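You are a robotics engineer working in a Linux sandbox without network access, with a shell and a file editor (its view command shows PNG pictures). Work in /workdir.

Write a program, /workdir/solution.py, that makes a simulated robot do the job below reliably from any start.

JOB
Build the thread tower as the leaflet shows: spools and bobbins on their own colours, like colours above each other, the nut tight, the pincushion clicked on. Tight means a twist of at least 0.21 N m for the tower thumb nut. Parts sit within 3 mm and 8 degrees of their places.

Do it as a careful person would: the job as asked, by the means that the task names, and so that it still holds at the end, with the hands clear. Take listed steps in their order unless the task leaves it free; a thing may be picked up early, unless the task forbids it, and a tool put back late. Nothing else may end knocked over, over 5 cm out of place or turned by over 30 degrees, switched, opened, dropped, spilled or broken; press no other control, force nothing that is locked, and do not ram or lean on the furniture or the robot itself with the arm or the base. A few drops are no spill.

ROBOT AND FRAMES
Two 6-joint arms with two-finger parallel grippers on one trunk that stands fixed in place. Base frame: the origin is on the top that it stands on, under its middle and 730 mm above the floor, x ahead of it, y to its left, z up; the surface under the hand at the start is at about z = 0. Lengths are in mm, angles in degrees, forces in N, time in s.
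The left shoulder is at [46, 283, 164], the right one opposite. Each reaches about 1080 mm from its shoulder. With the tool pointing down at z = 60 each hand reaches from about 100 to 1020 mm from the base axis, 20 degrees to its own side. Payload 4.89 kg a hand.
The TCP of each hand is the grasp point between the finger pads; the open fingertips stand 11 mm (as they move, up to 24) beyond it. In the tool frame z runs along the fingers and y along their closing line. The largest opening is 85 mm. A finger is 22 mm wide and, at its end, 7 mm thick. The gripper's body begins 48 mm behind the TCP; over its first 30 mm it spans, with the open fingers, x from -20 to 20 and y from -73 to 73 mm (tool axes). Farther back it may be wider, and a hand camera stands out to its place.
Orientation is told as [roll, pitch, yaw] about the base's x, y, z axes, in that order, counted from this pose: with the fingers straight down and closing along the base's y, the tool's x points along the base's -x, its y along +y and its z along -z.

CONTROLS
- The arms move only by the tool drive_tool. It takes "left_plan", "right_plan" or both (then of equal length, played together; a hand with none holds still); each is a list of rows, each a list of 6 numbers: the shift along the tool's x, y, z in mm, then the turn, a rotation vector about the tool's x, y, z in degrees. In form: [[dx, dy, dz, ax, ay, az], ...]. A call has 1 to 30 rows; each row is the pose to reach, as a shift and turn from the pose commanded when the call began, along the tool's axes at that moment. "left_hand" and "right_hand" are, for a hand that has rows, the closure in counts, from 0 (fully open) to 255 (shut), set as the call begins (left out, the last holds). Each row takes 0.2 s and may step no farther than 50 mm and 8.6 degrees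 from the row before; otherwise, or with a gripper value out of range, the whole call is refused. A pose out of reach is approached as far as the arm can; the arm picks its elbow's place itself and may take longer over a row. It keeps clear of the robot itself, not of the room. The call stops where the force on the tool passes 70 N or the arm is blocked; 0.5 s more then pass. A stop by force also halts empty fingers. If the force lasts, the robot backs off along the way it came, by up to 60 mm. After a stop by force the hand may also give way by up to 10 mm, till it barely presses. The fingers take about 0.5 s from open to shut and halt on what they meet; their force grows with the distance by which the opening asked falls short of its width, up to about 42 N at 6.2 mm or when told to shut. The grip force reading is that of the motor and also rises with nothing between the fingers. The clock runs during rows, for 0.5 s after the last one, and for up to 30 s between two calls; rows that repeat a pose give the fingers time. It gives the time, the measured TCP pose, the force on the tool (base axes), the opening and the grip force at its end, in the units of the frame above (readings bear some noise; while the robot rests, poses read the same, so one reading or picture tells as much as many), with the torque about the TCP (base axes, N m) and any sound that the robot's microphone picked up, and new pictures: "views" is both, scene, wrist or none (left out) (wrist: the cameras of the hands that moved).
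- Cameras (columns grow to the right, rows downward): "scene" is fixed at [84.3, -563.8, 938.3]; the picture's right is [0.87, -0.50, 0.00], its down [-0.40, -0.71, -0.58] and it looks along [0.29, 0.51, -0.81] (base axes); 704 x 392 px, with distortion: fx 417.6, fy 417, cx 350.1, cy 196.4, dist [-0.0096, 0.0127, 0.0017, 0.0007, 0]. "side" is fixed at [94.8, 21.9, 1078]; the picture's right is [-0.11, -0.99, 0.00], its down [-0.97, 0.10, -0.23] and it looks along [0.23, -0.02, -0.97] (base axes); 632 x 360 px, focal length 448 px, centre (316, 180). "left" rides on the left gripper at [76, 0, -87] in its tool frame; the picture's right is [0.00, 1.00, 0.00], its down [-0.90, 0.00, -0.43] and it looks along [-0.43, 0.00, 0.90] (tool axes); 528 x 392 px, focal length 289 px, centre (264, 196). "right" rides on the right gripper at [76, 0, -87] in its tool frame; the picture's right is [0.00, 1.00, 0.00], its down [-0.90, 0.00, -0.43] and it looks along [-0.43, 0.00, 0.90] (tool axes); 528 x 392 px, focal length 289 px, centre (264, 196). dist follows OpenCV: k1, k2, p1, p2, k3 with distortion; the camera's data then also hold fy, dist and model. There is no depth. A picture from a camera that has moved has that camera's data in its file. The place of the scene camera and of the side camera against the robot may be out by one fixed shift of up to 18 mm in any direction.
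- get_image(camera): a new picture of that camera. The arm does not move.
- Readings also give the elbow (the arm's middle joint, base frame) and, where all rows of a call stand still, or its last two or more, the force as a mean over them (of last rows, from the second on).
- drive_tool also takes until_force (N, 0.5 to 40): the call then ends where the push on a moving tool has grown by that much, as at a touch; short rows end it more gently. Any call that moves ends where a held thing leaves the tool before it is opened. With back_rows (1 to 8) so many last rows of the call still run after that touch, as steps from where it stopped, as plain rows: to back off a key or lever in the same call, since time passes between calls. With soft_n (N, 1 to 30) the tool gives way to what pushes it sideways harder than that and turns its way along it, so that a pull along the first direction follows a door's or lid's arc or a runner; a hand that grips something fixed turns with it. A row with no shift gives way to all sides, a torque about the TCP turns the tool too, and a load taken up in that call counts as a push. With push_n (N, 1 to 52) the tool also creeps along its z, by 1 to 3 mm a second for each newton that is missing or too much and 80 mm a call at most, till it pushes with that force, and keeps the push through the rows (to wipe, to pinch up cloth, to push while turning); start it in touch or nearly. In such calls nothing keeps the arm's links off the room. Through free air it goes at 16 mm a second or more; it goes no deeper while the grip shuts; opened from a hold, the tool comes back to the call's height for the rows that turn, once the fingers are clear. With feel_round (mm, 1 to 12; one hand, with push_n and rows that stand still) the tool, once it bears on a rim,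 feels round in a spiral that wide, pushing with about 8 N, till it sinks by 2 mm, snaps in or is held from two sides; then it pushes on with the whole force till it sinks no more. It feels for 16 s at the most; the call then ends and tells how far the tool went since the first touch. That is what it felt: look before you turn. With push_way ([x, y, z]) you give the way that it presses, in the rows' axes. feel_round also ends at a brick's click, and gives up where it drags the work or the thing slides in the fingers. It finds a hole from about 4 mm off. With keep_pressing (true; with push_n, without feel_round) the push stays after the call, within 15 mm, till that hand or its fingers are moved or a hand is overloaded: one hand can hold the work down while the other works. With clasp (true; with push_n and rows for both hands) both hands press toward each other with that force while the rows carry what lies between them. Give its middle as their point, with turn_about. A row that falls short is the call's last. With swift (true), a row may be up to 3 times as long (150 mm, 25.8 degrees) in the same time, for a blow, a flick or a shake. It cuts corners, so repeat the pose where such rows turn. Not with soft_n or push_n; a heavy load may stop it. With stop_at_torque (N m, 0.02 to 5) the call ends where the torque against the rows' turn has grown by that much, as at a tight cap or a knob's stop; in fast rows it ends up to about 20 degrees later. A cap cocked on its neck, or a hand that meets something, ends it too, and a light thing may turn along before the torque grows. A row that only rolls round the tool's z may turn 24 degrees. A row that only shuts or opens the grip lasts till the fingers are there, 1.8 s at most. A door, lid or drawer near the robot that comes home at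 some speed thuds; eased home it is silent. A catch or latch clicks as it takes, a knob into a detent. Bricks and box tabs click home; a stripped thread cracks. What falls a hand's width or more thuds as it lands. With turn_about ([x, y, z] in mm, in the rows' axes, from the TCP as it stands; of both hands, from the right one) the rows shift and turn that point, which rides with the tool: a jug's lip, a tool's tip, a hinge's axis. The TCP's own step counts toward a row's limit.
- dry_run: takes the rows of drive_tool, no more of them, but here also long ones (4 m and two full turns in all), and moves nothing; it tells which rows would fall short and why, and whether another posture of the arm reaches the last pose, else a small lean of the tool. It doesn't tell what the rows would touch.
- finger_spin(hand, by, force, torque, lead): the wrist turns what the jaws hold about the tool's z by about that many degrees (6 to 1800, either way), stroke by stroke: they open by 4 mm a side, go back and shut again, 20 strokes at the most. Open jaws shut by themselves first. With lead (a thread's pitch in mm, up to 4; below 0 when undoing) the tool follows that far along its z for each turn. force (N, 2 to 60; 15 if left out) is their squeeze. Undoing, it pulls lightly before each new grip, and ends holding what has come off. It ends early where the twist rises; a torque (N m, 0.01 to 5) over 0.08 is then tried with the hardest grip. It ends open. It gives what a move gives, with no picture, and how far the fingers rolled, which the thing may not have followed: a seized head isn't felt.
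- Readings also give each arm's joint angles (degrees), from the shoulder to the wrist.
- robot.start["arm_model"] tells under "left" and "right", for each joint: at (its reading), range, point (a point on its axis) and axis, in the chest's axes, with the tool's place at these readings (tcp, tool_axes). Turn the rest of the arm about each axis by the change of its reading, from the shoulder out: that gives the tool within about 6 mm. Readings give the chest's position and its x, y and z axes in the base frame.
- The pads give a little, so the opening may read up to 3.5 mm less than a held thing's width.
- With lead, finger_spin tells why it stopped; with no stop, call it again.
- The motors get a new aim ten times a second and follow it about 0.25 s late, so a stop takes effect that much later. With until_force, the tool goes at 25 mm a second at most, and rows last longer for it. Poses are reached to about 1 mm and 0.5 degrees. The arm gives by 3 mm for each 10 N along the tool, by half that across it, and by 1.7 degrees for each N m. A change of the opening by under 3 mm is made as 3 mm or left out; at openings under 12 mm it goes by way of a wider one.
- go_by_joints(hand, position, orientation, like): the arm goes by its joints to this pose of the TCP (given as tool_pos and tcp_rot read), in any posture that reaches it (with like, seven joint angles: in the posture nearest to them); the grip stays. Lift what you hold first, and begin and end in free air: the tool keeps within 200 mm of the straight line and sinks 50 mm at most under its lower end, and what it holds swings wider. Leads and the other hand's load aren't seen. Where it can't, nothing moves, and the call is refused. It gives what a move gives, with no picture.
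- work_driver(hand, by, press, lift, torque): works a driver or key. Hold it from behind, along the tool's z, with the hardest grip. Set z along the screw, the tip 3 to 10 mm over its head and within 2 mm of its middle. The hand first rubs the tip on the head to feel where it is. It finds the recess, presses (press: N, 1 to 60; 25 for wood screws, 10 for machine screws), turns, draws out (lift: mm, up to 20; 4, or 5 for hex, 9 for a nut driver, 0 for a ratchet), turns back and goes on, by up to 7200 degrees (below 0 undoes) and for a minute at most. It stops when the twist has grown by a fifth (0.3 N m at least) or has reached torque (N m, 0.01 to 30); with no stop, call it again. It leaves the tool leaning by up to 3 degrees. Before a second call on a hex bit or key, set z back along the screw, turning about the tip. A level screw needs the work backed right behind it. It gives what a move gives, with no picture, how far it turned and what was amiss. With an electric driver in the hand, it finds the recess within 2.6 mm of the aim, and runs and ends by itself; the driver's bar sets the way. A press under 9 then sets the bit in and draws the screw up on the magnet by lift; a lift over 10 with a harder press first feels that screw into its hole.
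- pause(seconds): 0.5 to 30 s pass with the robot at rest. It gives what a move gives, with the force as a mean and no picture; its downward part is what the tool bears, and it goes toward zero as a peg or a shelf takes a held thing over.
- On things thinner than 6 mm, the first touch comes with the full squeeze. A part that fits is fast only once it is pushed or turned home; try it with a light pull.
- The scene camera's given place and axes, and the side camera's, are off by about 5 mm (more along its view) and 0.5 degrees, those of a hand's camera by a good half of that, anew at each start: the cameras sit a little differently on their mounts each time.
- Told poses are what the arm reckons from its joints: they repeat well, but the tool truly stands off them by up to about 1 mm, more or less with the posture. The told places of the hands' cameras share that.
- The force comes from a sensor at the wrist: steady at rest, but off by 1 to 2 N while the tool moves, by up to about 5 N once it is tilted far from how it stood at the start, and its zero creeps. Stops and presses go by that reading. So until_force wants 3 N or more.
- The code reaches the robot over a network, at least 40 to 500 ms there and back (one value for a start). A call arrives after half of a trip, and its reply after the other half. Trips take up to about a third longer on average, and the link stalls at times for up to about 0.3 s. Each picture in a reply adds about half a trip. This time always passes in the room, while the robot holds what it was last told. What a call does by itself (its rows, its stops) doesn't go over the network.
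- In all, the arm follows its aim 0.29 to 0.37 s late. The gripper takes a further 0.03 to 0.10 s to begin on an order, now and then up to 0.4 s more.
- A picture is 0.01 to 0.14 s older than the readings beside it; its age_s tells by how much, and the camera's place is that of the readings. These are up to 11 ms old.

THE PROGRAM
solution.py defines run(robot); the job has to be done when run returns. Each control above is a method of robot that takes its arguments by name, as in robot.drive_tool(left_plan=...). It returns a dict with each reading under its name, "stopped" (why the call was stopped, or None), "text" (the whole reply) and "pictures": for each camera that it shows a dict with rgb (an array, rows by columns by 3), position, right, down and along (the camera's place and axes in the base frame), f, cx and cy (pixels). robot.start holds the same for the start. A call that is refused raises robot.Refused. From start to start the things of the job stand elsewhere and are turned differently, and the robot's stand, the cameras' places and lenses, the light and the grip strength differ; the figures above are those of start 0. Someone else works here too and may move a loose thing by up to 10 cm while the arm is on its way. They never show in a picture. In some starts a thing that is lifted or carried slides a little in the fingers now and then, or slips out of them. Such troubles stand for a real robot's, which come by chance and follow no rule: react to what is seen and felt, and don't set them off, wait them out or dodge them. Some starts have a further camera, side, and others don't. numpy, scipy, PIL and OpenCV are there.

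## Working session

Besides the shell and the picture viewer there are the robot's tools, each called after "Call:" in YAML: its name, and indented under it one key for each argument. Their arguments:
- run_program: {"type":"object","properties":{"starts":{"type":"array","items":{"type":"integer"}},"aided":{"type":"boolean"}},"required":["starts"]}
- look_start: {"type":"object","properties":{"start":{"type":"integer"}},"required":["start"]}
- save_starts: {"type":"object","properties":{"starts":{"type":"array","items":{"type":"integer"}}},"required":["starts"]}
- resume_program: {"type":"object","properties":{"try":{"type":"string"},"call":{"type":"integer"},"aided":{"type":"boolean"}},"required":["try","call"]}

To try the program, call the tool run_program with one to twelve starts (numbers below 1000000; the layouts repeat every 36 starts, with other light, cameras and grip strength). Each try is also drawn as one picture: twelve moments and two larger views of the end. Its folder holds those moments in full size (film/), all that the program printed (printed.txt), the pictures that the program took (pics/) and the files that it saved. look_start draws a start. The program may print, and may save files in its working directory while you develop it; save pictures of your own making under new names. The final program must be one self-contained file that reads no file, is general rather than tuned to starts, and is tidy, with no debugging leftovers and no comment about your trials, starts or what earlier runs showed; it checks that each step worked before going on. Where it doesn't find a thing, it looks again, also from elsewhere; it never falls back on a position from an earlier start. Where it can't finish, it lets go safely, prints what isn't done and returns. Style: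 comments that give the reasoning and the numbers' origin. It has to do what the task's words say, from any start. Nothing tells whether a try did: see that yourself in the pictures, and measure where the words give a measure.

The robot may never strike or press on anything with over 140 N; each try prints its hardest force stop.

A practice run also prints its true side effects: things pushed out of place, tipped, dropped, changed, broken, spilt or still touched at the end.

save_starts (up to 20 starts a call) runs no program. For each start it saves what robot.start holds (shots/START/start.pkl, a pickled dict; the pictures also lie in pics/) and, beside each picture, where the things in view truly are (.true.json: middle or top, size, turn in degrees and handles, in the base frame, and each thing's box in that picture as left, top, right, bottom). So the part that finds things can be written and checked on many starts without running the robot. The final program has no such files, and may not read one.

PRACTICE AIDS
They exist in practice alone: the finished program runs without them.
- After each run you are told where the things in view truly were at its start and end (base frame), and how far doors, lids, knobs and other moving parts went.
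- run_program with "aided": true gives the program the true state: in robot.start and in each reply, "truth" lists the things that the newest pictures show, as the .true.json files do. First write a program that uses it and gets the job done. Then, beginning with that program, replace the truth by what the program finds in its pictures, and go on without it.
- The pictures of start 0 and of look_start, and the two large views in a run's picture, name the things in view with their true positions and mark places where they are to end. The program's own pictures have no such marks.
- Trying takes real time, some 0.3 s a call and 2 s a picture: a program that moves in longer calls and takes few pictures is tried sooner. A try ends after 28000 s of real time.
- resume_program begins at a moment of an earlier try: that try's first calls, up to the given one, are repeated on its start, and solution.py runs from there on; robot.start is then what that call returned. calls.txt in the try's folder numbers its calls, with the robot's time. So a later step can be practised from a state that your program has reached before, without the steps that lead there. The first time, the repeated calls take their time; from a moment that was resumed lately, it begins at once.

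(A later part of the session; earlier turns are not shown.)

View /workdir/tmp/a.png

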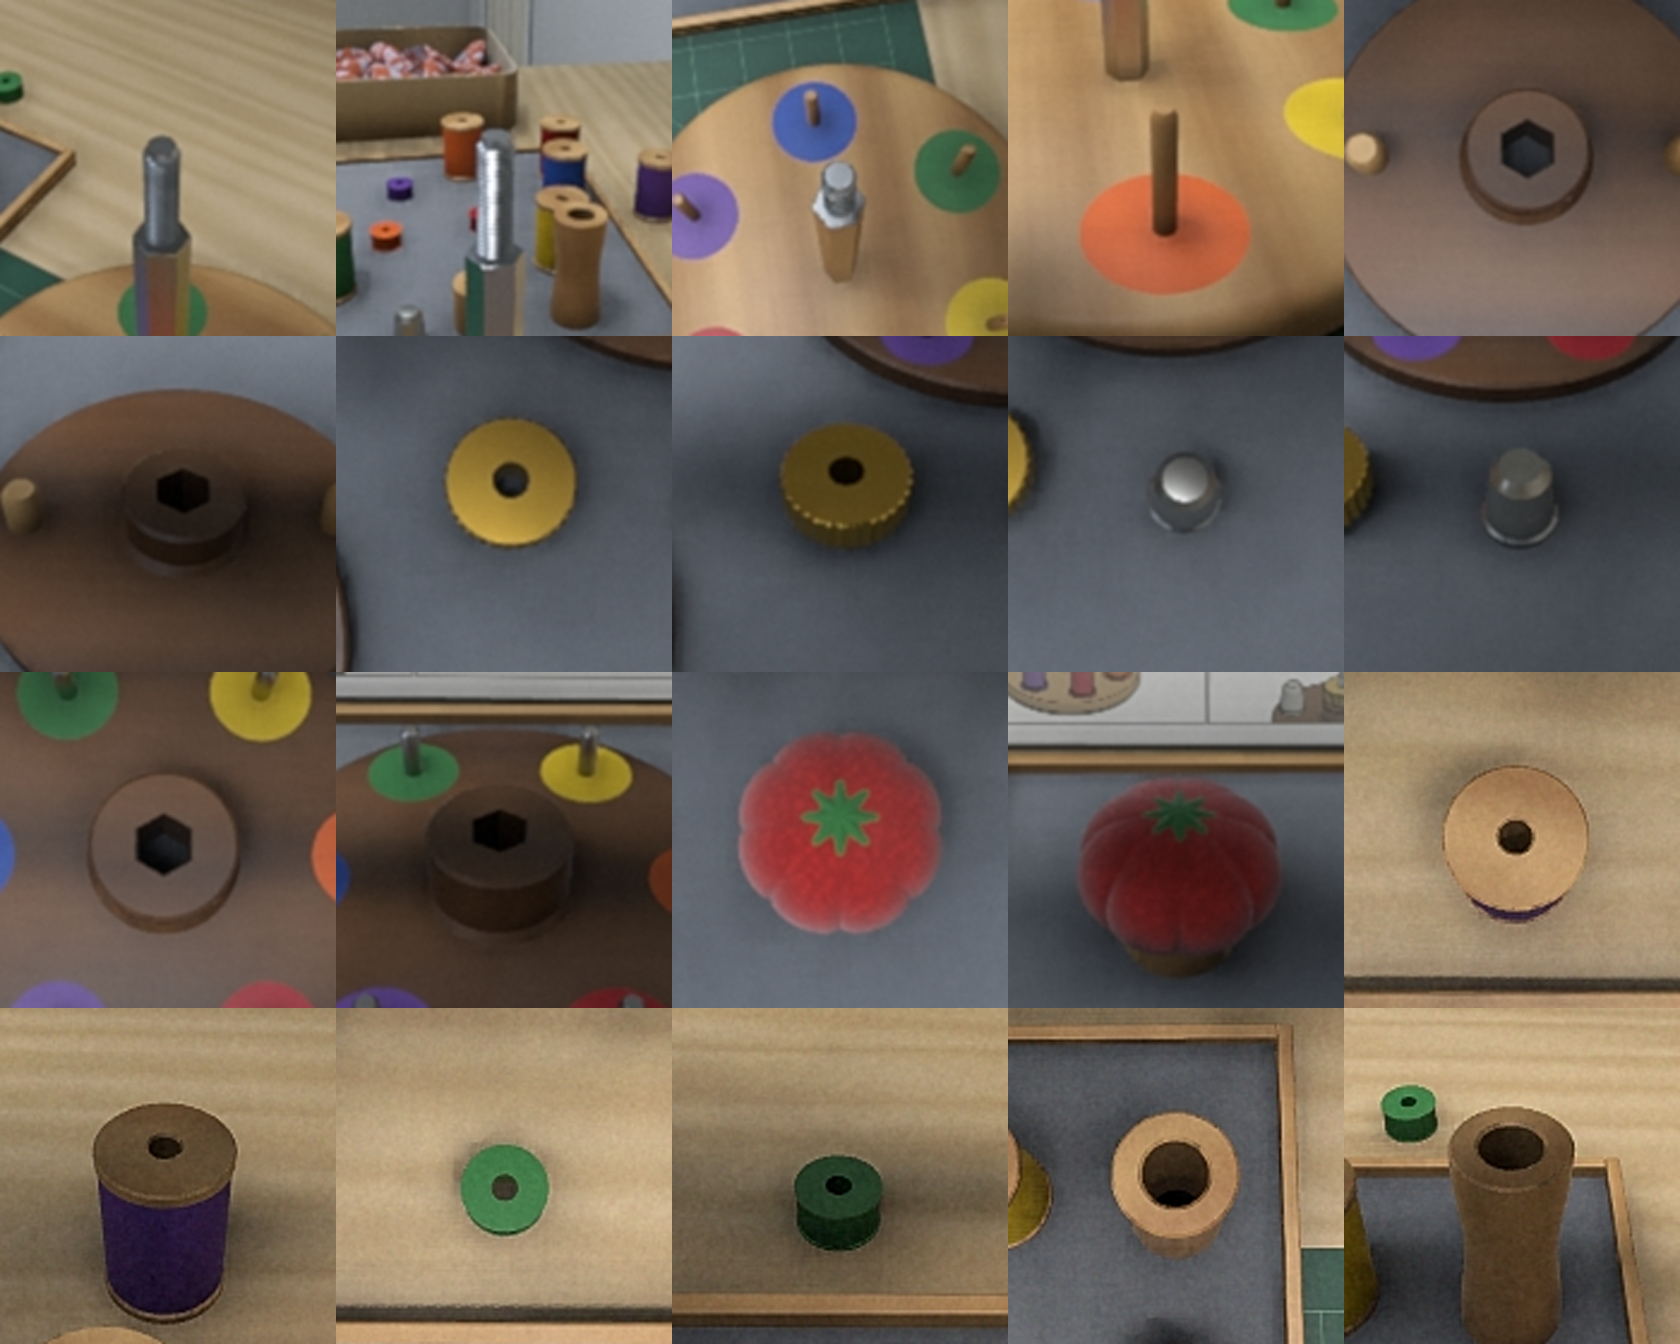

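```bash
cd /workdir; cat > dev/v0.py <<'E'
import numpy as np, cv2, pickle
from scipy.spatial.transform import Rotation as Rot
from scipy.optimize import least_squares
np.set_printoptions(precision=2,suppress=True,linewidth=160)
class View:
    def __init__(s,pic,fix=None):
        s.rgb=pic['rgb']; s.img=cv2.GaussianBlur(pic['rgb'].astype(np.float32),(0,0),0.6)
        s.C0=Rot.from_matrix(np.array([pic['right'],pic['down'],pic['along']]).T).as_matrix(); s.p0=np.array(pic['position'],float)
        s.f0=pic['f']; s.c=np.array([pic['cx'],pic['cy']])-0.5
        s.set(np.zeros(8) if fix is None else fix)
    def set(s,fix):
        fix=np.r_[fix,0,0]
        s.C=s.C0@Rot.from_rotvec(fix[3:6],degrees=True).as_matrix(); s.p=s.p0+s.C0@fix[:3]; s.f=s.f0*(1+fix[6]/100); s.k=fix[7]/100
    def px(s,P):
        q=(np.asarray(P,float)-s.p)@s.C; u=q[...,:2]/q[...,2:]
        return s.c+s.f*u*(1+s.k*(u**2).sum(-1,keepdims=True))
    def on(s,uv,z):
        uv=np.asarray(uv,float); d=np.concatenate([(uv-s.c)/s.f,np.ones(uv.shape[:-1]+(1,))],-1)@s.C.T
        return s.p+d*((z-s.p[2])/d[...,2:])
    def sample(s,uv):
        uv=uv.astype(np.float32)
        return cv2.remap(s.img,uv[...,0],uv[...,1],cv2.INTER_CUBIC,borderMode=cv2.BORDER_REPLICATE)
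    def edges(s,uv,n,reach):
        t=np.arange(-reach-.75,reach+.76,.25)
        tn=np.c_[-n[:,1],n[:,0]]
        prof=sum(s.sample((uv+k*tn)[:,None]+t[None,:,None]*n[:,None]) for k in(-.7,0,.7))/3
        g=np.linalg.norm(prof[:,4:]-prof[:,:-4],axis=2); t=t[2:-2]
        pk=(g[:,1:-1]>=g[:,:-2])&(g[:,1:-1]>g[:,2:])
        sc=g[:,1:-1]*pk*np.exp(-.5*(t[1:-1]/reach)**2)
        j=sc.argmax(1)+1; i=np.arange(len(j))
        a,b,c=g[i,j-1],g[i,j],g[i,j+1]
        off=t[j]+.125*(a-c)/np.minimum(a-2*b+c,-1e-6)
        ok=(sc.max(1)>2)&(uv[:,0]>2)&(uv[:,1]>2)&(uv[:,0]<525)&(uv[:,1]<389)
        return np.where(ok,off,0),b*ok
def circ(c,r,n=48,a0=0,a1=360):
    a=np.radians(a0+(a1-a0)*(np.arange(n)+.5)/n)
    return np.asarray(c,float)+r*np.c_[np.cos(a),np.sin(a),0*a],np.c_[-np.sin(a),np.cos(a),0*a]
def cat(*c): return np.vstack([a for a,b in c]),np.vstack([b for a,b in c])
def fit(views,model,q,reaches=(6,4,2,1.5,1.5)):
    q=np.array(q,float)
    for reach in reaches:
        Js=[];rs=[];ws=[]
        for v in views:
            P,T=model(q,v); uv=v.px(P); t=v.px(P+.1*T)-uv; t/=np.linalg.norm(t,axis=1,keepdims=True); n=np.c_[t[:,1],-t[:,0]]
            off,st=v.edges(uv,n,reach)
            Js.append(np.stack([((v.px(model(q+.01*e,v)[0])-uv)*n).sum(1)/.01 for e in np.eye(len(q))],1)); rs.append(off); ws.append(np.minimum(st/8,1))
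        J=np.vstack(Js);r=np.concatenate(rs);w0=np.concatenate(ws);d=np.zeros(len(q))
        for sc in (reach,reach/2,reach/4,reach/5,reach/5):
            w=w0/(1+((r-J@d)/sc)**2)**2
            d=np.linalg.solve(J.T@(J*w[:,None])+1e-3*np.eye(len(q)),J.T@(w*r))
        q+=d
    e=np.abs(r-J@d)
    return q,((e<.5)&(w0>0)).mean()
def draw(v,P,k=5,pad=8):
    uv=v.px(P); lo=np.maximum(uv.min(0)-pad,0).astype(int); hi=(uv.max(0)+pad).astype(int)
    im=cv2.resize(v.rgb[lo[1]:hi[1],lo[0]:hi[0],::-1],None,fx=k,fy=k,interpolation=cv2.INTER_CUBIC)
    for u in uv: cv2.circle(im,tuple(np.round((u-lo+.5)*k-.5).astype(int).tolist()),1,(0,255,255),-1)
    return im[::-1,::-1]
def sheet(ims,path,W=1500):
    rows=[[]]
    for im in ims:
        if rows[-1] and sum(i.shape[1] for i in rows[-1])+im.shape[1]>W: rows.append([])
        rows[-1].append(im)
    H=sum(max(i.shape[0] for i in r) for r in rows); W=max(sum(i.shape[1] for i in r) for r in rows)
    o=np.zeros((H,W,3),np.uint8);y=0
    for r in rows:
        x=0
        for i in r: o[y:y+i.shape[0],x:x+i.shape[1]]=i; x+=i.shape[1]
        y+=max(i.shape[0] for i in r)
    cv2.imwrite(path,o)
E
cat > dev/a1.py <<'E'
from v0 import *
L=pickle.load(open('../runs/003_start0/log.pkl','rb'))
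fixes={}
for h in('right','left'):
    V=[View(l['pic']) for l in L if l['name']=='base' and l['cam']==h]
    obs=[]
    for i,v in enumerate(V):
        def m(q,v): return cat(*[circ([q[0]+q[3]*np.cos(np.radians(q[2]+60*k)),q[1]+q[3]*np.sin(np.radians(q[2]+60*k)),18],q[4]) for k in range(6)])
        q,s=fit([v],m,[320,-40,-90,72,20]); print(q,s)
        for k in range(6):
            a=np.radians(q[2]+60*k)
            c,s=fit([v],lambda c,v:circ([c[0],c[1],18],c[2],90),[q[0]+q[3]*np.cos(a),q[1]+q[3]*np.sin(a),20],(2,1.5))
            if s>.75: obs.append((i,k,v.px([c[0],c[1],18])))
    for mode in ('6','7','8','free'):
        def res(p):
            fx=p[:8].copy()
            if mode=='6': fx[6:]=0
            if mode=='7': fx[7:]=0
            for v in V:v.set(fx)
            o=p[13:].reshape(-1,3)*(mode=='free')
            return np.r_[np.concatenate([V[i].px(o[i]+[p[8]+p[12]*np.cos(np.radians(p[11]+60*k)),p[9]+p[12]*np.sin(np.radians(p[11]+60*k)),p[10]])-uv for i,k,uv in obs]),p[:8]*.005,p[13:]*.1]
        r=least_squares(res,np.r_[np.zeros(8),320,-40,18,-90,72,np.zeros(3*len(V))])
        print(h,mode,len(obs),r.x[:13],'rms',np.sqrt((r.fun[:2*len(obs)]**2).mean()))
        if mode=='6': fixes[h]=r.x[:6]
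    print(r.x[13:].reshape(-1,3))
pickle.dump(fixes,open('fix0.pkl','wb'))
E
cd dev; python3 a1.py
```

```text
[317.66 -37.12 -89.93  70.94  19.92] 0.9722222222222222
[317.47 -39.19 -89.92  70.99  19.94] 0.9826388888888888
[319.06 -40.07 -89.98  71.03  19.97] 0.9791666666666666
[316.91 -39.85 -89.99  71.06  20.04] 0.9895833333333334
[317.65 -35.77 -89.99  71.15  20.07] 0.9965277777777778
[319.61 -36.24 -89.91  70.92  19.91] 0.96875
[318.32 -37.26 -89.91  70.79  19.83] 0.9756944444444444
[317.54 -37.67 -89.96  70.74  19.77] 0.9444444444444444
right 6 48 [  0.69   2.53   4.68  -0.02  -0.31   0.27   0.    -0.   319.35 -38.29  21.57 -90.26  69.56] rms 0.060725325473821715
right 7 48 [  0.67   2.58   4.09  -0.01  -0.3    0.26   0.67  -0.   319.35 -38.29  21.73 -90.26  69.19] rms 0.05940120579313469
right 8 48 [  0.65   2.62   0.29   0.    -0.29   0.24   2.23   9.45 319.36 -38.3   22.05 -90.24  68.56] rms 0.057056492792338924
right free 48 [  0.19   2.81   1.54   0.02  -0.22   0.06   0.83   3.92 319.38 -38.31  21.68 -90.04  69.46] rms 0.029994176918413745
[[ 0.03 -0.02 -0.1 ]
 [-0.05 -0.05 -0.01]
 [ 0.05  0.14  0.27]
 [-0.08  0.   -0.14]
 [ 0.06  0.04  0.21]
 [ 0.04 -0.04 -0.07]
 [ 0.02 -0.1  -0.12]
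 [-0.06  0.03 -0.04]]
[318.97 -40.6  -89.99  71.52  20.27] 0.9791666666666666
[319.24 -39.33 -90.    71.56  20.3 ] 0.9791666666666666
[320.5  -38.68 -89.99  71.51  20.28] 0.9826388888888888
[318.31 -38.38 -90.02  71.7   20.36] 1.0
[318.09 -42.09 -89.99  71.66  20.33] 1.0
[319.9  -41.39 -90.02  71.5   20.27] 0.9791666666666666
[320.85 -40.69 -90.01  71.49  20.26] 0.9791666666666666
[319.1  -40.34 -90.02  71.21  20.13] 0.9409722222222222
left 6 48 [ -0.84   0.82   3.98  -0.32   0.23  -0.25   0.    -0.   320.24 -40.12  23.13 -89.7   69.99] rms 0.09669234804803155
left 7 48 [ -0.86   0.86   3.6   -0.31   0.23  -0.25   0.49  -0.   320.24 -40.12  23.25 -89.69  69.71] rms 0.09625138924040007
left 8 48 [ -1.02   1.01  -3.55  -0.27   0.25  -0.29   3.56  19.88 320.24 -40.13  23.93 -89.65  68.37] rms 0.09023644928840831
left free 48 [  0.06   1.41   2.56  -0.22   0.07   0.1    0.29   1.28 320.23 -40.1   23.05 -90.08  70.02] rms 0.024754725002831688
[[-0.07  0.07 -0.01]
 [ 0.04  0.1   0.22]
 [ 0.18  0.09 -0.05]
 [-0.16 -0.19  0.13]
 [ 0.11 -0.09 -0.27]
 [-0.19  0.06 -0.07]
 [ 0.21  0.01  0.12]
 [-0.12 -0.05 -0.08]]
```

```bash
cd /workdir/dev; cat > a2.py <<'E'
from v0 import *
L=pickle.load(open('../runs/003_start0/log.pkl','rb'))
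fixes={}
for h in('right','left'):
    V=[View(l['pic']) for l in L if l['name'] in('base',) and l['cam']==h]
    obs=[]
    for i,v in enumerate(V):
        def m(q,v): return cat(*[circ([q[0]+q[3]*np.cos(np.radians(q[2]+60*k)),q[1]+q[3]*np.sin(np.radians(q[2]+60*k)),18],q[4]) for k in range(6)])
        q,s=fit([v],m,[320,-40,-90,72,20])
        for k in range(6):
            a=np.radians(q[2]+60*k)
            c,s=fit([v],lambda c,v:circ([c[0],c[1],18],c[2],90),[q[0]+q[3]*np.cos(a),q[1]+q[3]*np.sin(a),20],(2,1.5))
            if s>.75: obs.append((i,k,v.px([c[0],c[1],18])))
    def res(p):
        for v in V:v.set(p[:6])
        o=p[10:].reshape(-1,3)
        return np.r_[np.concatenate([V[i].px(o[i]+[p[6]+70*np.cos(np.radians(p[9]+60*k)),p[7]+70*np.sin(np.radians(p[9]+60*k)),p[8]])-uv for i,k,uv in obs]),p[:3]*.01,p[3:6]*.1,p[10:]*.15]
    r=least_squares(res,np.r_[np.zeros(6),320,-40,18,-90,np.zeros(3*len(V))])
    print(h,r.x[:10]); fixes[h]=r.x[:6]
pickle.dump(fixes,open('fix0.pkl','wb'))
V=[View(l['pic'],fixes[l['cam']]) for l in L]
def az(v,c): return np.degrees(np.arctan2(v.p[1]-c[1],v.p[0]-c[0]))
def near(v,c,r,w=70): a=az(v,c); return circ(c,r,24,a-w,a+w)
def far(v,c,r,w=80): a=az(v,c)+180; return circ(c,r,24,a-w,a+w)
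def sides(v,c,r0,z0,r1,z1,n=10):
    a=np.radians(az(v,c)); out=[]
    d=np.hypot(*(v.p[:2]-c[:2])); rc=r0+(r1-r0)*(v.p[2]-z0)/(z1-z0); b=np.arccos(np.clip(rc/d,-1,1))
    for s in(-1,1):
        e=np.array([np.cos(a+s*b),np.sin(a+s*b)]); A=np.r_[c[:2]+r0*e,z0];B=np.r_[c[:2]+r1*e,z1]
        out.append((A+(B-A)*np.linspace(0,1,n)[:,None],np.tile((B-A)/np.linalg.norm(B-A),(n,1))))
    return cat(*out)
def hexa(c,af,yaw):
    P=[];T=[]
    for k in range(6):
        a=np.radians(yaw+60*k);e=np.array([np.cos(a),np.sin(a),0]);t=np.array([-e[1],e[0],0])
        for u in np.linspace(-.2,.2,5):P.append(np.array(c)+e*af/2+t*af*u);T.append(t)
    return np.array(P),np.array(T)
ims=[]
def go(nm,idx,m,q,re=(5,4,2,1.5,1.5)):
    vs=[V[i] for i in idx]; q,s=fit(vs,m,q,re); print(nm,q,round(s,2))
    for v in vs[:3]: ims.append(draw(v,m(q,v)[0],k=3 if 'disc' not in nm else 1))
    return q
if __name__=='__main__':
  go('spool x y z r rh zb',[30,31],lambda q,v:cat(far(v,q[:3],q[3]),circ(q[:3],q[4]),near(v,[q[0],q[1],q[5]],q[3],30)),[489,251,46,16,4,0])
  go('bobbin',[32,33],lambda q,v:cat(circ(q[:3],q[3]),circ(q[:3],q[4]),near(v,[q[0],q[1],q[5]],q[3],30)),[486,170,12,10,3,0])
  go('long',[34,35],lambda q,v:cat(far(v,q[:3],q[3]),near(v,q[:3],q[3]),circ(q[:3],q[4])),[395,132,71,14,7.5])
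  p=V[12].on([263.5-(1527-1344-168)/2.4,195.5-(148-168)/2.4],22)
  q=go('top hub x y z af yaw r',[12,13],lambda q,v:cat(hexa(q[:3],q[3],q[4]),far(v,q[:3],q[5])),[*p,13,90,15])
  q2=go('top disc',[12,13],lambda q,v:cat(far(v,q[:3],q[3],90)),[q[0],q[1],13,52])
  go('top pegs R r',[13],lambda s,v:cat(*[sides(v,q[:3]+[0,k*s[0],0],s[1],15,s[1],22) for k in(-1,1)]),[39,4.5],(3,2,1.5))
  go('top pegs top R z r',[12,13],lambda s,v:cat(*[far(v,[q[0],q[1]+k*s[0],s[1]],s[2]) for k in(-1,1)]),[39,25,4],(3,2,1.5))
  p=V[14].on([263.5-(511-336-168)/2.4,195.5-(480-336-168)/2.4],18)
  go('nut x y z r rh zb',[14,15],lambda q,v:cat(far(v,q[:3],q[3]),circ(q[:3],q[4]),near(v,[q[0],q[1],q[5]],q[3],40)),[*p,15,4,7])
  p=V[18].on([263.5-(163-168)/2.4,195.5-(845-672-168)/2.4],33)
  q=go('tier hub x y z af yaw r',[18,19],lambda q,v:cat(hexa(q[:3],q[3],q[4]),far(v,q[:3],q[5])),[*p,13,90,17])
  q=go('tier discs x y yaw R r z',[18,19],lambda q,v: cat(*[circ([q[0]+q[3]*np.cos(np.radians(q[2]+60*k)),q[1]+q[3]*np.sin(np.radians(q[2]+60*k)),q[5]],q[4]) for k in range(6)]),[q[0],q[1],-90,51,13,13])
  go('tier pins r',[19],lambda s,v: cat(*[sides(v,np.array([q[0]+q[3]*np.cos(np.radians(q[2]+60*k)),q[1]+q[3]*np.sin(np.radians(q[2]+60*k))]),s[0],15,s[0],21) for k in(2,1)]),[2.3],(2,1.5))
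  go('peg x y r',[11],lambda s,v:sides(v,np.array([s[0],-108.5]),s[1],25,s[1],45),[319.4,3],(3,2,1.5))
  go('stud',[8,9],lambda s,v:cat(sides(v,s[:2],s[2],163,s[2],180),far(v,[s[0],s[1],s[3]],3,30)),[319.4,-38.3,4,186],(3,2,1.5))
  sheet(ims,'../tmp/a.png')
E
python3 a2.py
```

```text
right [  0.2    2.74   2.48   0.    -0.22   0.06 319.38 -38.3   21.44 -90.04]
left [  0.03   1.39   3.9   -0.23   0.08   0.09 320.23 -40.1   23.08 -90.07]
spool x y z r rh zb [488.82 251.14  47.05  15.54   3.72   1.66] 0.85
bobbin [485.68 170.44  12.43  10.21   3.03   1.11] 0.95
long [395.15 132.14  70.98  13.91   7.32] 0.89
top hub x y z af yaw r [ 274.52 -243.17   25.83   12.32   90.28   13.96] 0.96
top disc [ 274.07 -243.09   13.84   51.17] 0.88
top pegs R r [39.07  4.53] 0.9
top pegs top R z r [39.08 25.59  3.6 ] 0.92
nut x y z r rh zb [ 314.39 -332.16   21.22   14.43    4.04   11.01] 0.86
tier hub x y z af yaw r [ 411.71 -380.     33.     12.15   90.15   15.93] 0.99
tier discs x y yaw R r z [ 411.71 -379.94  -90.05   49.85   13.06   15.19] 0.99
tier pins r [2.39] 0.78
peg x y r [319.21   2.8 ] 1.0
stud [319.07 -38.33   3.84 185.82] 0.68
```

View /workdir/tmp/a.png

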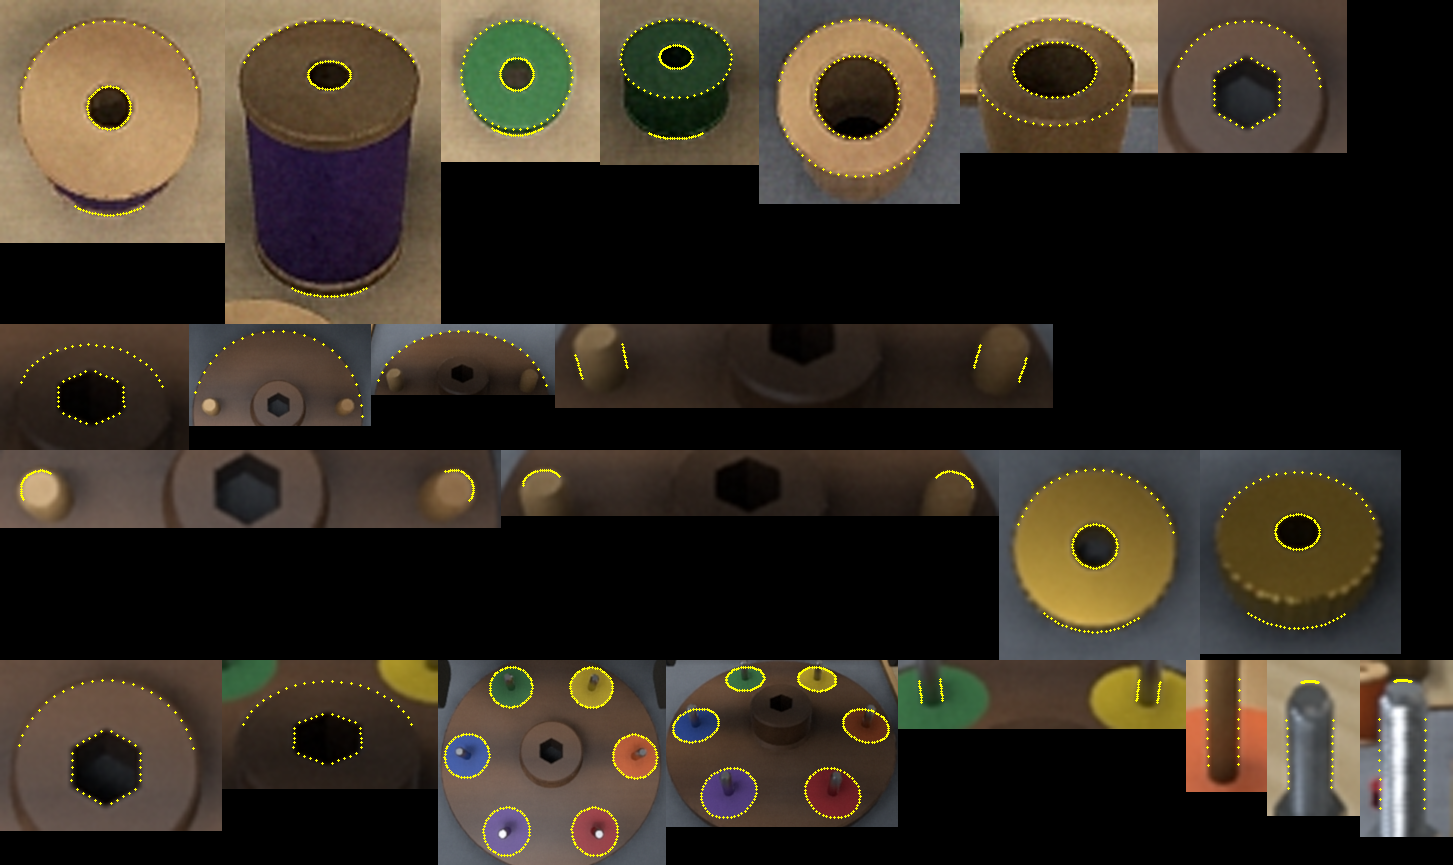

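```bash
cd /workdir; cat > dev/ylib.py <<'E'
import numpy as np, cv2, pickle
from scipy.spatial.transform import Rotation as Rot
np.set_printoptions(precision=2,suppress=True,linewidth=200)
R0=np.diag([-1.,1.,-1.])
CAM=np.array([76.,0,-87])
def rot(r=0,p=0,y=0): return Rot.from_euler('xyz',[r,p,y],degrees=True).as_matrix()@R0
LOG=[]
class A:
    def __init__(s,robot,h):
        s.r=robot; s.h=h; s.last=robot.start; s.cp,s.cR=s.pose()
    def pose(s): return np.array(s.last[s.h+'_tool_pos'],float),rot(*s.last[s.h+'_tcp_rot'])
    def move(s,p=None,R=None,grip=None,step=40,turn=8,hold=0,name='',**kw):
        h=s.h
        p=s.cp if p is None else np.array(p,float); R=s.cR if R is None else R
        d=s.cR.T@(p-s.cp); w=Rot.from_matrix(s.cR.T@R).as_rotvec(degrees=True)
        n=max(1,int(np.ceil(max(np.linalg.norm(d)/step,np.linalg.norm(w)/turn))))
        rows=[[*(d*i/n),*(w*i/n)] for i in range(1,n+1)]
        rows+=[rows[-1]]*hold
        a={h+'_plan':[[float(v) for v in r] for r in rows]}
        if grip is not None:a[h+'_hand']=int(grip)
        L=s.last=s.r.drive_tool(**a,**kw)
        s.cp,s.cR=p,R
        mp,mR=s.pose()
        print(name,h[0],p,'err',mp-p,Rot.from_matrix(mR@R.T).as_rotvec(degrees=True),'F',L[h+'_contact_force'],'T',L[h+'_ft_torque'],'w',L[h+'_gripper_width'],L[h+'_gripper_force'],'t',L['time'],L['stopped'] or '')
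        if L['stopped'] or 'push_n' in kw or 'soft_n' in kw:
            s.cp,s.cR=mp,mR
            print('   ',[l for l in L['text'].split('\n') if not l.startswith(('left','right','chest','time'))])
        if L.get('pictures'): LOG.append(dict(name=name,cam=h,pic=L['pictures'][h],read={k:v for k,v in L.items() if k!='pictures'}))
        return L
def save(): pickle.dump(LOG,open('log.pkl','wb'))
E
cat > dev/e3.py <<'E'
def run(robot):
    a=A(robot,'left')
    for T,y in (([489,251,120],0),([320,100,220],-90)):
        T=np.array(T,float)
        a.move(T,rot(0,0,y))
        a.move(hold=2)
        for i in range(4):
            p,R=a.pose(); a.move(a.cp+T-p,name='corr'); print('     off',a.pose()[0]-T)
        for i in range(3): a.move(a.cp+[0,0,-10],step=5)
        for i in range(3): a.move(a.cp+[0.3,0,0])
        for i in range(4): a.move(a.cp+[-0.3,0,0])
        for i in range(3): a.move(a.cp+[0,0.3,0])
        for i in range(4): a.move(a.cp+[0,-0.3,0])
    for g in (50,100,130,160,200,255): a.move(grip=g,views='wrist')
    a.move([560,200,60],rot())
    a.move([560,200,10],step=5,until_force=3)
    a.move()
    a.move(a.cp+[0,0,10])
    a.move(a.cp+[0,0,-15],step=1,until_force=3)
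    a.move()
    a.move(a.cp+[0,0,1])
    a.move(a.cp+[0,0,1])
    a.move(a.cp+[0,0,50])
    print(a.last['text']);print(a.last.keys())
    print(robot.dry_run(left_plan=[[0,0,-100,0,0,100],[0,0,-100,0,0,200]]))
    save()
E
cat dev/ylib.py dev/e3.py > solution.py
```

```text
(no output)
```

Call:
run_program:
  starts: [0]
  aided: true

```text
start 0: the program ran to its end; ended at 82 s after 62 calls; force stops 0; side effects: none; picture: runs/004_start0/film.png
truly, at the start (base frame, mm): thread tower base middle [320.0, -40.0, 93.0], turned -90.0 degrees; wooden spool middle [432.0, 312.0, 30.0], turned 177.0 degrees; matching bobbin middle [361.0, 239.0, 13.0], turned 133.0 degrees; wooden spool middle [358.0, 326.0, 30.0], turned -90.0 degrees; matching bobbin middle [295.0, 226.0, 13.0], turned -179.0 degrees; wooden spool middle [400.0, 186.0, 30.0], turned -31.0 degrees; matching bobbin middle [238.0, 326.0, 13.0], turned -90.0 degrees; wooden spool middle [261.0, 177.0, 30.0], turned -101.0 degrees; matching bobbin middle [486.0, 170.0, 6.0], turned -153.0 degrees; wooden spool middle [422.0, 260.0, 30.0], turned -90.0 degrees; matching bobbin middle [229.0, 221.0, 13.0], turned -171.0 degrees; wooden spool middle [489.0, 251.0, 23.0], turned -58.0 degrees; matching bobbin middle [307.0, 295.0, 13.0], turned -56.0 degrees; long column middle [395.0, 132.0, 39.0], turned -3.0 degrees; short column middle [342.0, 132.0, 21.0], turned -90.0 degrees; bobbin tier middle [412.0, -382.0, 20.0], turned -90.0 degrees
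truly, at the end (base frame, mm): thread tower base middle [320.0, -40.0, 93.0], turned -90.0 degrees; wooden spool middle [432.0, 312.0, 30.0], turned 177.0 degrees; matching bobbin middle [361.0, 239.0, 13.0], turned 133.0 degrees; wooden spool middle [358.0, 326.0, 30.0], turned -90.0 degrees; matching bobbin middle [295.0, 226.0, 13.0], turned -179.0 degrees; wooden spool middle [400.0, 186.0, 30.0], turned -31.0 degrees; matching bobbin middle [238.0, 326.0, 13.0], turned -90.0 degrees; wooden spool middle [261.0, 177.0, 30.0], turned -101.0 degrees; matching bobbin middle [486.0, 170.0, 6.0], turned -153.0 degrees; wooden spool middle [422.0, 260.0, 30.0], turned -90.0 degrees; matching bobbin middle [229.0, 221.0, 13.0], turned -171.0 degrees; wooden spool middle [489.0, 251.0, 23.0], turned -58.0 degrees; matching bobbin middle [307.0, 295.0, 13.0], turned -56.0 degrees; long column middle [395.0, 132.0, 39.0], turned -3.0 degrees; short column middle [342.0, 132.0, 21.0], turned -90.0 degrees; bobbin tier middle [412.0, -382.0, 20.0], turned -90.0 degrees
degrees; another posture of the arm reaches the last pose)', 'left hand would fall short': 'row 2 (row 2: joint 6 at its end (1 is at the shoulder); short by 2.0 mm and 14.0 degrees; another posture of the arm reaches the last pose)', 'truth': [{'name': 'thread tower base', 'centre': [320.0, -40.0, 93.0], 'size': [200.0, 200.0, 186.0], 'yaw': -90.0, 'tilt': 0, 'foot_top_z': [0.0, 186.0]}, {'name': 'wooden spool', 'centre': [432.0, 312.0, 30.0], 'size': [32.0, 30.0, 46.0], 'yaw': 177.0, 'tilt': 0, 'foot_top_z': [7.0, 53.0]}, {'name': 'matching bobbin', 'centre': [361.0, 239.0, 13.0], 'size': [20.0, 20.0, 12.0], 'yaw': 133.0, 'tilt': 0, 'foot_top_z': [7.0, 19.0]}, {'name': 'wooden spool', 'centre': [358.0, 326.0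, 30.0], 'size': [32.0, 30.0, 46.0], 'yaw': -90.0, 'tilt': 0, 'foot_top_z': [7.0, 53.0]}, {'name': 'matching bobbin', 'centre': [295.0, 226.0, 13.0], 'size': [20.0, 20.0, 12.0], 'yaw': -179.0, 'tilt': 0, 'foot_top_z': [7.0, 19.0]}, {'name': 'wooden spool', 'centre': [400.0, 186.0, 30.0], 'size': [32.0, 30.0, 46.0], 'yaw': -31.0, 'tilt': 0, 'foot_top_z': [7.0, 53.0]}, {'name': 'matching bobbin', 'centre': [238.0, 326.0, 13.0], 'size': [20.0, 20.0, 12.0], 'yaw': -90.0, 'tilt': 0, 'foot_top_z': [7.0, 19.0]}, {'name': 'wooden spool', 'centre': [261.0, 177.0, 30.0], 'size': [32.0, 30.0, 46.0], 'yaw': -101.0, 'tilt': 0, 'foot_top_z': [7.0, 53.0]}, {'name': 'matching bobbin', 'centre': [486.0, 170.0, 6.0], 'size': [20.0, 20.0, 12.0], 'yaw': -153.0, 'tilt': 0, 'foot_top_z': [0.0, 12.0]}, {'name': 'wooden spool', 'centre': [422.0, 260.0, 30.0], 'size': [32.0, 30.0, 46.0], 'yaw': -90.0, 'tilt': 0, 'foot_top_z': [7.0, 53.0]}, {'name': 'matching bobbin', 'centre': [229.0, 221.0, 13.0], 'size': [20.0, 20.0, 12.0], 'yaw': -171.0, 'tilt': 0, 'foot_top_z': [7.0, 19.0]}, {'name': 'wooden spool', 'centre': [489.0, 251.0, 23.0], 'size': [32.0, 30.0, 46.0], 'yaw': -58.0, 'tilt': 0, 'foot_top_z': [0.0, 46.0]}, {'name': 'matching bobbin', 'centre': [307.0, 295.0, 13.0], 'size': [20.0, 20.0, 12.0], 'yaw': -56.0, 'tilt': 0, 'foot_top_z': [7.0, 19.0]}, {'name': 'long column', 'centre': [395.0, 132.0, 39.0], 'size': [28.0, 26.0, 64.0], 'yaw': -3.0, 'tilt': 0, 'foot_top_z': [7.0, 71.0]}, {'name': 'short column', 'centre': [342.0, 132.0, 21.0], 'size': [28.0, 26.0, 28.0], 'yaw': -90.0, 'tilt': 0, 'foot_top_z': [7.0, 35.0]}, {'name': 'bobbin tier', 'centre': [412.0, -382.0, 20.0], 'size': [132.0, 132.0, 26.0], 'yaw': -90.0, 'tilt': 0, 'foot_top_z': [7.0, 33.0]}], 'pictures': {}}
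```

```bash
cd /workdir; head -54 runs/004_start0/printed.txt | sed 's/ T \[.*//'
```

```text
 l [489. 251. 120.] err [-0.5  0.   0.3] [ 0.  -0.1  0. ] F [0.0, 0.6, 0.4]
 l [489. 251. 120.] err [-0.6  0.1  0. ] [ 0.  -0.1  0. ] F [0.4, 0.5, 0.5]
corr l [489.6 250.9 120. ] err [-0.4 -0.2 -0.1] [ 0.  -0.1  0. ] F [0.3, 0.1, 0.5]
     off [ 0.2 -0.3 -0.1]
corr l [489.4 251.2 120.1] err [-0.2 -0.4 -0.2] [ 0.  -0.1  0. ] F [0.1, 0.4, 0.6]
     off [ 0.2 -0.2 -0.1]
corr l [489.2 251.4 120.2] err [-0.  -0.6 -0.3] [ 0.  -0.1  0. ] F [-0.2, 0.2, 0.6]
     off [ 0.2 -0.2 -0.1]
corr l [489.  251.6 120.3] err [-0.   0.3 -0.3] [ 0.  -0.1  0. ] F [0.6, 0.0, 0.6]
     off [0.  0.9 0. ]
 l [489.  251.6 110.3] err [-0.2  0.4  0. ] [0. 0. 0.] F [0.2, 0.5, 0.8]
 l [489.  251.6 100.3] err [-0.3  0.5  0.4] [ 0.  -0.1  0. ] F [0.4, -0.4, 0.9]
 l [489.  251.6  90.3] err [-0.1  0.4 -0.1] [ 0.  -0.1  0. ] F [0.1, 0.2, 0.2]
 l [489.3 251.6  90.3] err [-0.4  0.4 -0.1] [ 0.  -0.1  0. ] F [-0.3, 0.1, 0.6]
 l [489.6 251.6  90.3] err [ 0.2 -0.2 -0.1] [ 0.  -0.1  0. ] F [-0.5, 0.3, 0.4]
 l [489.9 251.6  90.3] err [-0.1 -0.2 -0.2] [ 0.  -0.1  0. ] F [-0.3, 0.3, 0.3]
 l [489.6 251.6  90.3] err [ 0.2 -0.2 -0.2] [ 0.  -0.1  0. ] F [-0.6, 0.6, 0.1]
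 l [489.3 251.6  90.3] err [ 0.5 -0.2 -0.2] [ 0.  -0.1  0. ] F [-0.2, 0.3, 0.2]
 l [489.  251.6  90.3] err [-0.3  0.5 -0.1] [ 0.  -0.1  0. ] F [-0.2, 0.1, 0.4]
 l [488.7 251.6  90.3] err [-0.   0.5 -0.1] [ 0.  -0.1  0. ] F [-0.3, 0.3, 0.3]
 l [488.7 251.9  90.3] err [-0.   0.2 -0.1] [ 0.  -0.1  0. ] F [-0.1, 0.2, 0.3]
 l [488.7 252.2  90.3] err [-0.  -0.1 -0.1] [ 0.  -0.1  0. ] F [-0.4, 0.3, 0.2]
 l [488.7 252.5  90.3] err [-0.  -0.4 -0.1] [ 0.  -0.1  0. ] F [-0.1, 0.2, 0.4]
 l [488.7 252.2  90.3] err [-0.  -0.1 -0.1] [ 0.  -0.1  0. ] F [-0.3, 0.1, 0.3]
 l [488.7 251.9  90.3] err [-0.   0.2 -0.1] [ 0.  -0.1  0. ] F [-0.4, 0.5, 0.2]
 l [488.7 251.6  90.3] err [-0.   0.5 -0.1] [ 0.  -0.1  0. ] F [-0.1, 0.4, 0.2]
 l [488.7 251.3  90.3] err [-0.6 -0.1 -0.3] [ 0.  -0.1  0. ] F [0.0, -0.2, 0.6]
 l [320. 100. 220.] err [-0.2 -0.2  0.1] [ 0.1 -0.1 -0.1] F [-0.3, 0.8, 0.0]
 l [320. 100. 220.] err [-0.2 -0.2  0. ] [0. 0. 0.] F [-0.1, 0.6, 0.1]
corr l [320.2 100.2 220. ] err [-0.3 -0.4  0. ] [0. 0. 0.] F [0.0, 0.4, -0.1]
     off [-0.1 -0.2  0. ]
corr l [320.3 100.4 220. ] err [-0.5 -0.6  0. ] [0. 0. 0.] F [-0.3, 0.7, -0.1]
     off [-0.2 -0.2  0. ]
corr l [320.5 100.6 220. ] err [-0.3  0.4 -0.2] [0. 0. 0.] F [0.5, 0.6, -0.1]
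     off [ 0.2  1.  -0.2]
corr l [320.3  99.6 220.2] err [-0.5  0.5 -0.3] [ 0.1  0.  -0. ] F [0.1, 0.8, -0.2]
     off [-0.2  0.1 -0.1]
 l [320.3  99.6 210.2] err [-0.2  0.3  0.4] [ 0.1  0.  -0. ] F [0.2, 0.2, 0.4]
 l [320.3  99.6 200.2] err [-0.5  0.6  0.4] [0. 0. 0.] F [-0.2, 0.3, 0.0]
 l [320.3  99.6 190.2] err [0.1 0.1 0.1] [ 0.1  0.  -0. ] F [0.1, 0.6, -0.2]
 l [320.6  99.6 190.2] err [-0.3  0.1  0.1] [0. 0. 0.] F [0.3, 0.2, 0.0]
 l [320.9  99.6 190.2] err [-0.6  0.1  0.1] [0. 0. 0.] F [0.4, 0.4, -0.1]
 l [321.2  99.6 190.2] err [-0.  -0.5  0.1] [0. 0. 0.] F [0.1, 0.5, -0.1]
 l [320.9  99.6 190.2] err [ 0.3 -0.5  0.2] [0. 0. 0.] F [0.1, 0.5, 0.0]
 l [320.6  99.6 190.2] err [-0.3  0.1  0.2] [0. 0. 0.] F [0.0, 0.6, 0.3]
 l [320.3  99.6 190.2] err [0.  0.1 0.1] [0. 0. 0.] F [0.2, 0.2, 0.1]
 l [320.   99.6 190.2] err [0.3 0.1 0.2] [0. 0. 0.] F [-0.1, 0.1, 0.3]
 l [320.   99.9 190.2] err [ 0.3 -0.2  0.1] [0. 0. 0.] F [0.2, 0.5, 0.1]
 l [320.  100.2 190.2] err [-0.3  0.   0.2] [0. 0. 0.] F [-0.4, 0.4, 0.4]
 l [320.  100.5 190.2] err [-0.2 -0.4  0.1] [0. 0. 0.] F [0.1, 0.6, 0.1]
 l [320.  100.2 190.2] err [-0.2 -0.1  0.1] [0. 0. 0.] F [0.0, 0.5, 0.3]
 l [320.   99.9 190.2] err [-0.2  0.2  0.1] [0. 0. 0.] F [0.2, 0.2, 0.0]
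 l [320.   99.6 190.2] err [-0.2  0.5  0.1] [0. 0. 0.] F [0.4, 0.4, 0.2]
 l [320.   99.3 190.2] err [-0.5 -0.1  0. ] [ 0.1  0.  -0. ] F [-0.2, 0.5, 1.2]
```

```bash
cd /workdir; tail -n +55 runs/004_start0/printed.txt | cut -c1-330 | grep -v '^right\|^chest'
```

```text
 l [320.   99.3 190.2] err [-0.5 -0.1  0. ] [0. 0. 0.] F [0.0, 0.2, 1.0] T [-0.04, -0.01, 0.0] w 68.4 0.1 t 57.9 
 l [320.   99.3 190.2] err [-0.5 -0.1  0. ] [0. 0. 0.] F [0.0, 0.4, 1.0] T [-0.07, -0.01, 0.0] w 52.3 0.1 t 59.3 
 l [320.   99.3 190.2] err [-0.5 -0.1  0. ] [0. 0. 0.] F [0.1, 0.7, 1.0] T [-0.11, 0.0, 0.0] w 41.3 0.0 t 60.7 
 l [320.   99.3 190.2] err [-0.5 -0.1  0. ] [0. 0. 0.] F [-0.1, 0.5, 1.0] T [-0.09, -0.02, 0.0] w 31.2 0.0 t 62.2 
 l [320.   99.3 190.2] err [-0.5 -0.1  0. ] [0. 0. 0.] F [-0.1, 0.5, 1.1] T [-0.08, -0.02, 0.0] w 18.5 0.0 t 63.6 
 l [320.   99.3 190.2] err [-0.5 -0.1  0. ] [0. 0. 0.] F [0.1, 0.4, 0.8] T [-0.06, 0.0, 0.0] w 0.0 30.0 t 65.1 
 l [560. 200.  60.] err [-0.2 -0.1  0. ] [-0.2  0.1  0. ] F [0.4, 0.7, 0.2] T [-0.11, 0.05, 0.0] w 0.0 30.7 t 68.5 
 l [560. 200.  10.] err [-0.1 -0.1 14.2] [-0.2  0.   0. ] F [0.9, 0.3, 1.5] T [-0.03, 0.12, 0.01] w 0.0 30.1 t 71.2 stopped in row 10 (left hand): the force on the tool changed by as much as was asked; the commanded pose now lies on the row's line, as far along as the tool got
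    ["stopped in row 10 (left hand): the force on the tool changed by as much as was asked; the commanded pose now lies on the row's line, as far along as the tool got"]
 l [559.9 199.9  24.2] err [0. 0. 0.] [0. 0. 0.] F [1.1, 0.4, 0.7] T [-0.05, 0.15, 0.01] w 0.0 30.7 t 72.3 
 l [559.9 199.9  34.2] err [ 0.  -0.3 -0.2] [0. 0. 0.] F [-0.5, 0.1, -0.3] T [-0.02, -0.08, -0.01] w 0.0 30.3 t 73.5 
 l [559.9 199.9  19.2] err [ 0.  -0.2  4.9] [0. 0. 0.] F [0.2, 0.9, 1.0] T [-0.1, 0.01, 0.01] w 0.0 30.6 t 76.8 stopped in row 13 (left hand): the force on the tool changed by as much as was asked; the commanded pose now lies on the row's line, as far along as the tool got
    ["stopped in row 13 (left hand): the force on the tool changed by as much as was asked; the commanded pose now lies on the row's line, as far along as the tool got"]
 l [559.9 199.7  24.1] err [0. 0. 0.] [0. 0. 0.] F [0.4, 0.5, 0.3] T [-0.07, 0.03, 0.01] w 0.0 30.6 t 78.0 
 l [559.9 199.7  25.1] err [0.  0.1 0.1] [0. 0. 0.] F [0.5, 0.4, 0.3] T [-0.07, 0.05, 0.01] w 0.0 29.8 t 79.1 
 l [559.9 199.7  26.1] err [-0.2 -0.1  0. ] [0. 0. 0.] F [0.9, 0.6, 0.1] T [-0.08, 0.12, 0.01] w 0.0 30.0 t 80.2 
 l [559.9 199.7  76.1] err [-0.2 -0.1  0.1] [0. 0. 0.] F [0.3, 0.7, -0.1] T [-0.1, 0.04, -0.02] w 0.0 30.2 t 81.5 
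time: 81.5
left_tool_pos: [559.7, 199.6, 76.2]
left_tcp_rot: [-0.2, 0.0, 0.0]
left_contact_force: [0.3, 0.7, -0.1]
left_ft_torque: [-0.1, 0.04, -0.02]
left_gripper_width: 0.0
left_gripper_force: 30.2
left_joint angles: [9.5, 17.5, 0.0, 112.3, 129.9, 89.8, 9.5]
left_elbow: [185.0, 392.0, 569.0]
left joints allow a turn about the tool's z of: [180.0, -160.0]
dict_keys(['stopped', 'text', 'time', 'left_tool_pos', 'left_tcp_rot', 'left_contact_force', 'left_ft_torque', 'left_gripper_width', 'left_gripper_force', 'left_joint angles', 'left_elbow', 'right_tool_pos', 'right_tcp_rot', 'right_contact_force', 'right_ft_torque', 'right_gripper_width', 'right_gripper_force', 'right_joint angl
{'stopped': None, 'text': 'left hand would fall short: row 2 (row 2: joint 6 at its end (1 is at the shoulder); short by 2.0 mm and 14.0 degrees; another posture of the arm reaches the last pose)', 'left hand would fall short': 'row 2 (row 2: joint 6 at its end (1 is at the shoulder); short by 2.0 mm and 14.0 degrees; another po
```

```bash
cd /workdir; cat > dev/e4.py <<'E'
def counts(w): return int(np.interp(-w,[-85.2,-68.4,-52.3,-41.3,-31.2,-18.5,0],[0,50,100,130,160,200,255]))
def pick(a,xy,ztip,w,yaw,name,safe=160):
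    a.move([*xy,ztip+24+55],rot(0,0,yaw),grip=counts(w+14),hold=1,views='wrist',name=name+' hover',turn=8.5)
    a.move([*xy,ztip+24],step=15)
    a.move(grip=255,hold=1,views='wrist',name=name+' grasp')
    a.move([*xy,safe],step=25)
def place(a,xy,zh,z,w,yaw,name,safe=160):
    a.move([*xy,safe],rot(0,0,yaw),turn=8.5)
    a.move([*xy,zh+24],hold=1,views='wrist',name=name+' over')
    L=a.move([*xy,z+24-4],step=5,until_force=4,views='wrist',name=name+' down')
    for k in range(2):
      if a.pose()[0][2]>z+24+2.5:
        a.move(hold=1,push_n=8,feel_round=4,name='feel',views='wrist')
        a.move([*a.cp[:2],z+24-4],step=5,until_force=6,views='wrist',name=name+' down2')
    a.move(grip=counts(w+14))
    a.move([*xy,max(safe,zh+50)],views='wrist',name=name+' after',hold=1)
def run(robot):
    l=A(robot,'left'); r=A(robot,'right')
    r.move([380,-380,260])
    BL=np.array([320.2,-40.1]);BR=np.array([319.4,-38.3])
    e=lambda a:np.array([np.cos(np.radians(a)),np.sin(np.radians(a))])
    pick(l,[422,260],33,31,0,'spool'); place(l,BL+70*e(90),22+26+48,22+26,31,-90,'spool')
    l.move([489,251,160],rot())
    pick(l,[488.8,251.1],26,31,0,'spool'); place(l,BL+70*e(150)+[1.5,0],22+26+48,22+26,31,-30,'spool')
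    l.move([380,130,180],rot())
    pick(l,[395.1,132.1],51,28,0,'long',270); place(l,BL,186+44+8,22+44,28,-45,'long',270)
    l.move([380,330,260],rot())
    pick(r,[411.7,-380],17,32,0,'tier',240); place(r,BR,186+10+8,86+10,32,0,'tier',240)
    r.move([380,-380,260])
    pick(l,[229,221],8.5,20,0,'bobbin'); place(l,BL+50*e(90),94+1.5+24,94+1.5,20,-90,'bobbin')
    l.move([307,295,160],rot())
    pick(l,[307,295],8.5,20,0,'bobbin'); l.move([250,40,160],rot(0,0,-30)); place(l,BL+50*e(150)+[1.5,0],94+1.5+24,94+1.5,20,-30,'bobbin')
    l.move([300,130,160],rot())
    pick(l,[342,132],17,28,0,'short',240); place(l,BL,186+10+8,112+10,28,-45,'short',240)
    l.move([380,330,260],rot())
    pick(r,[274.3,-243.1],16,28,90,'top',240); place(r,BR,186+9+8,140+9,28,90,'top',240)
    r.move([380,-330,260],rot())
    save()
E
cat dev/ylib.py dev/e4.py > solution.py
```

```text
(no output)
```

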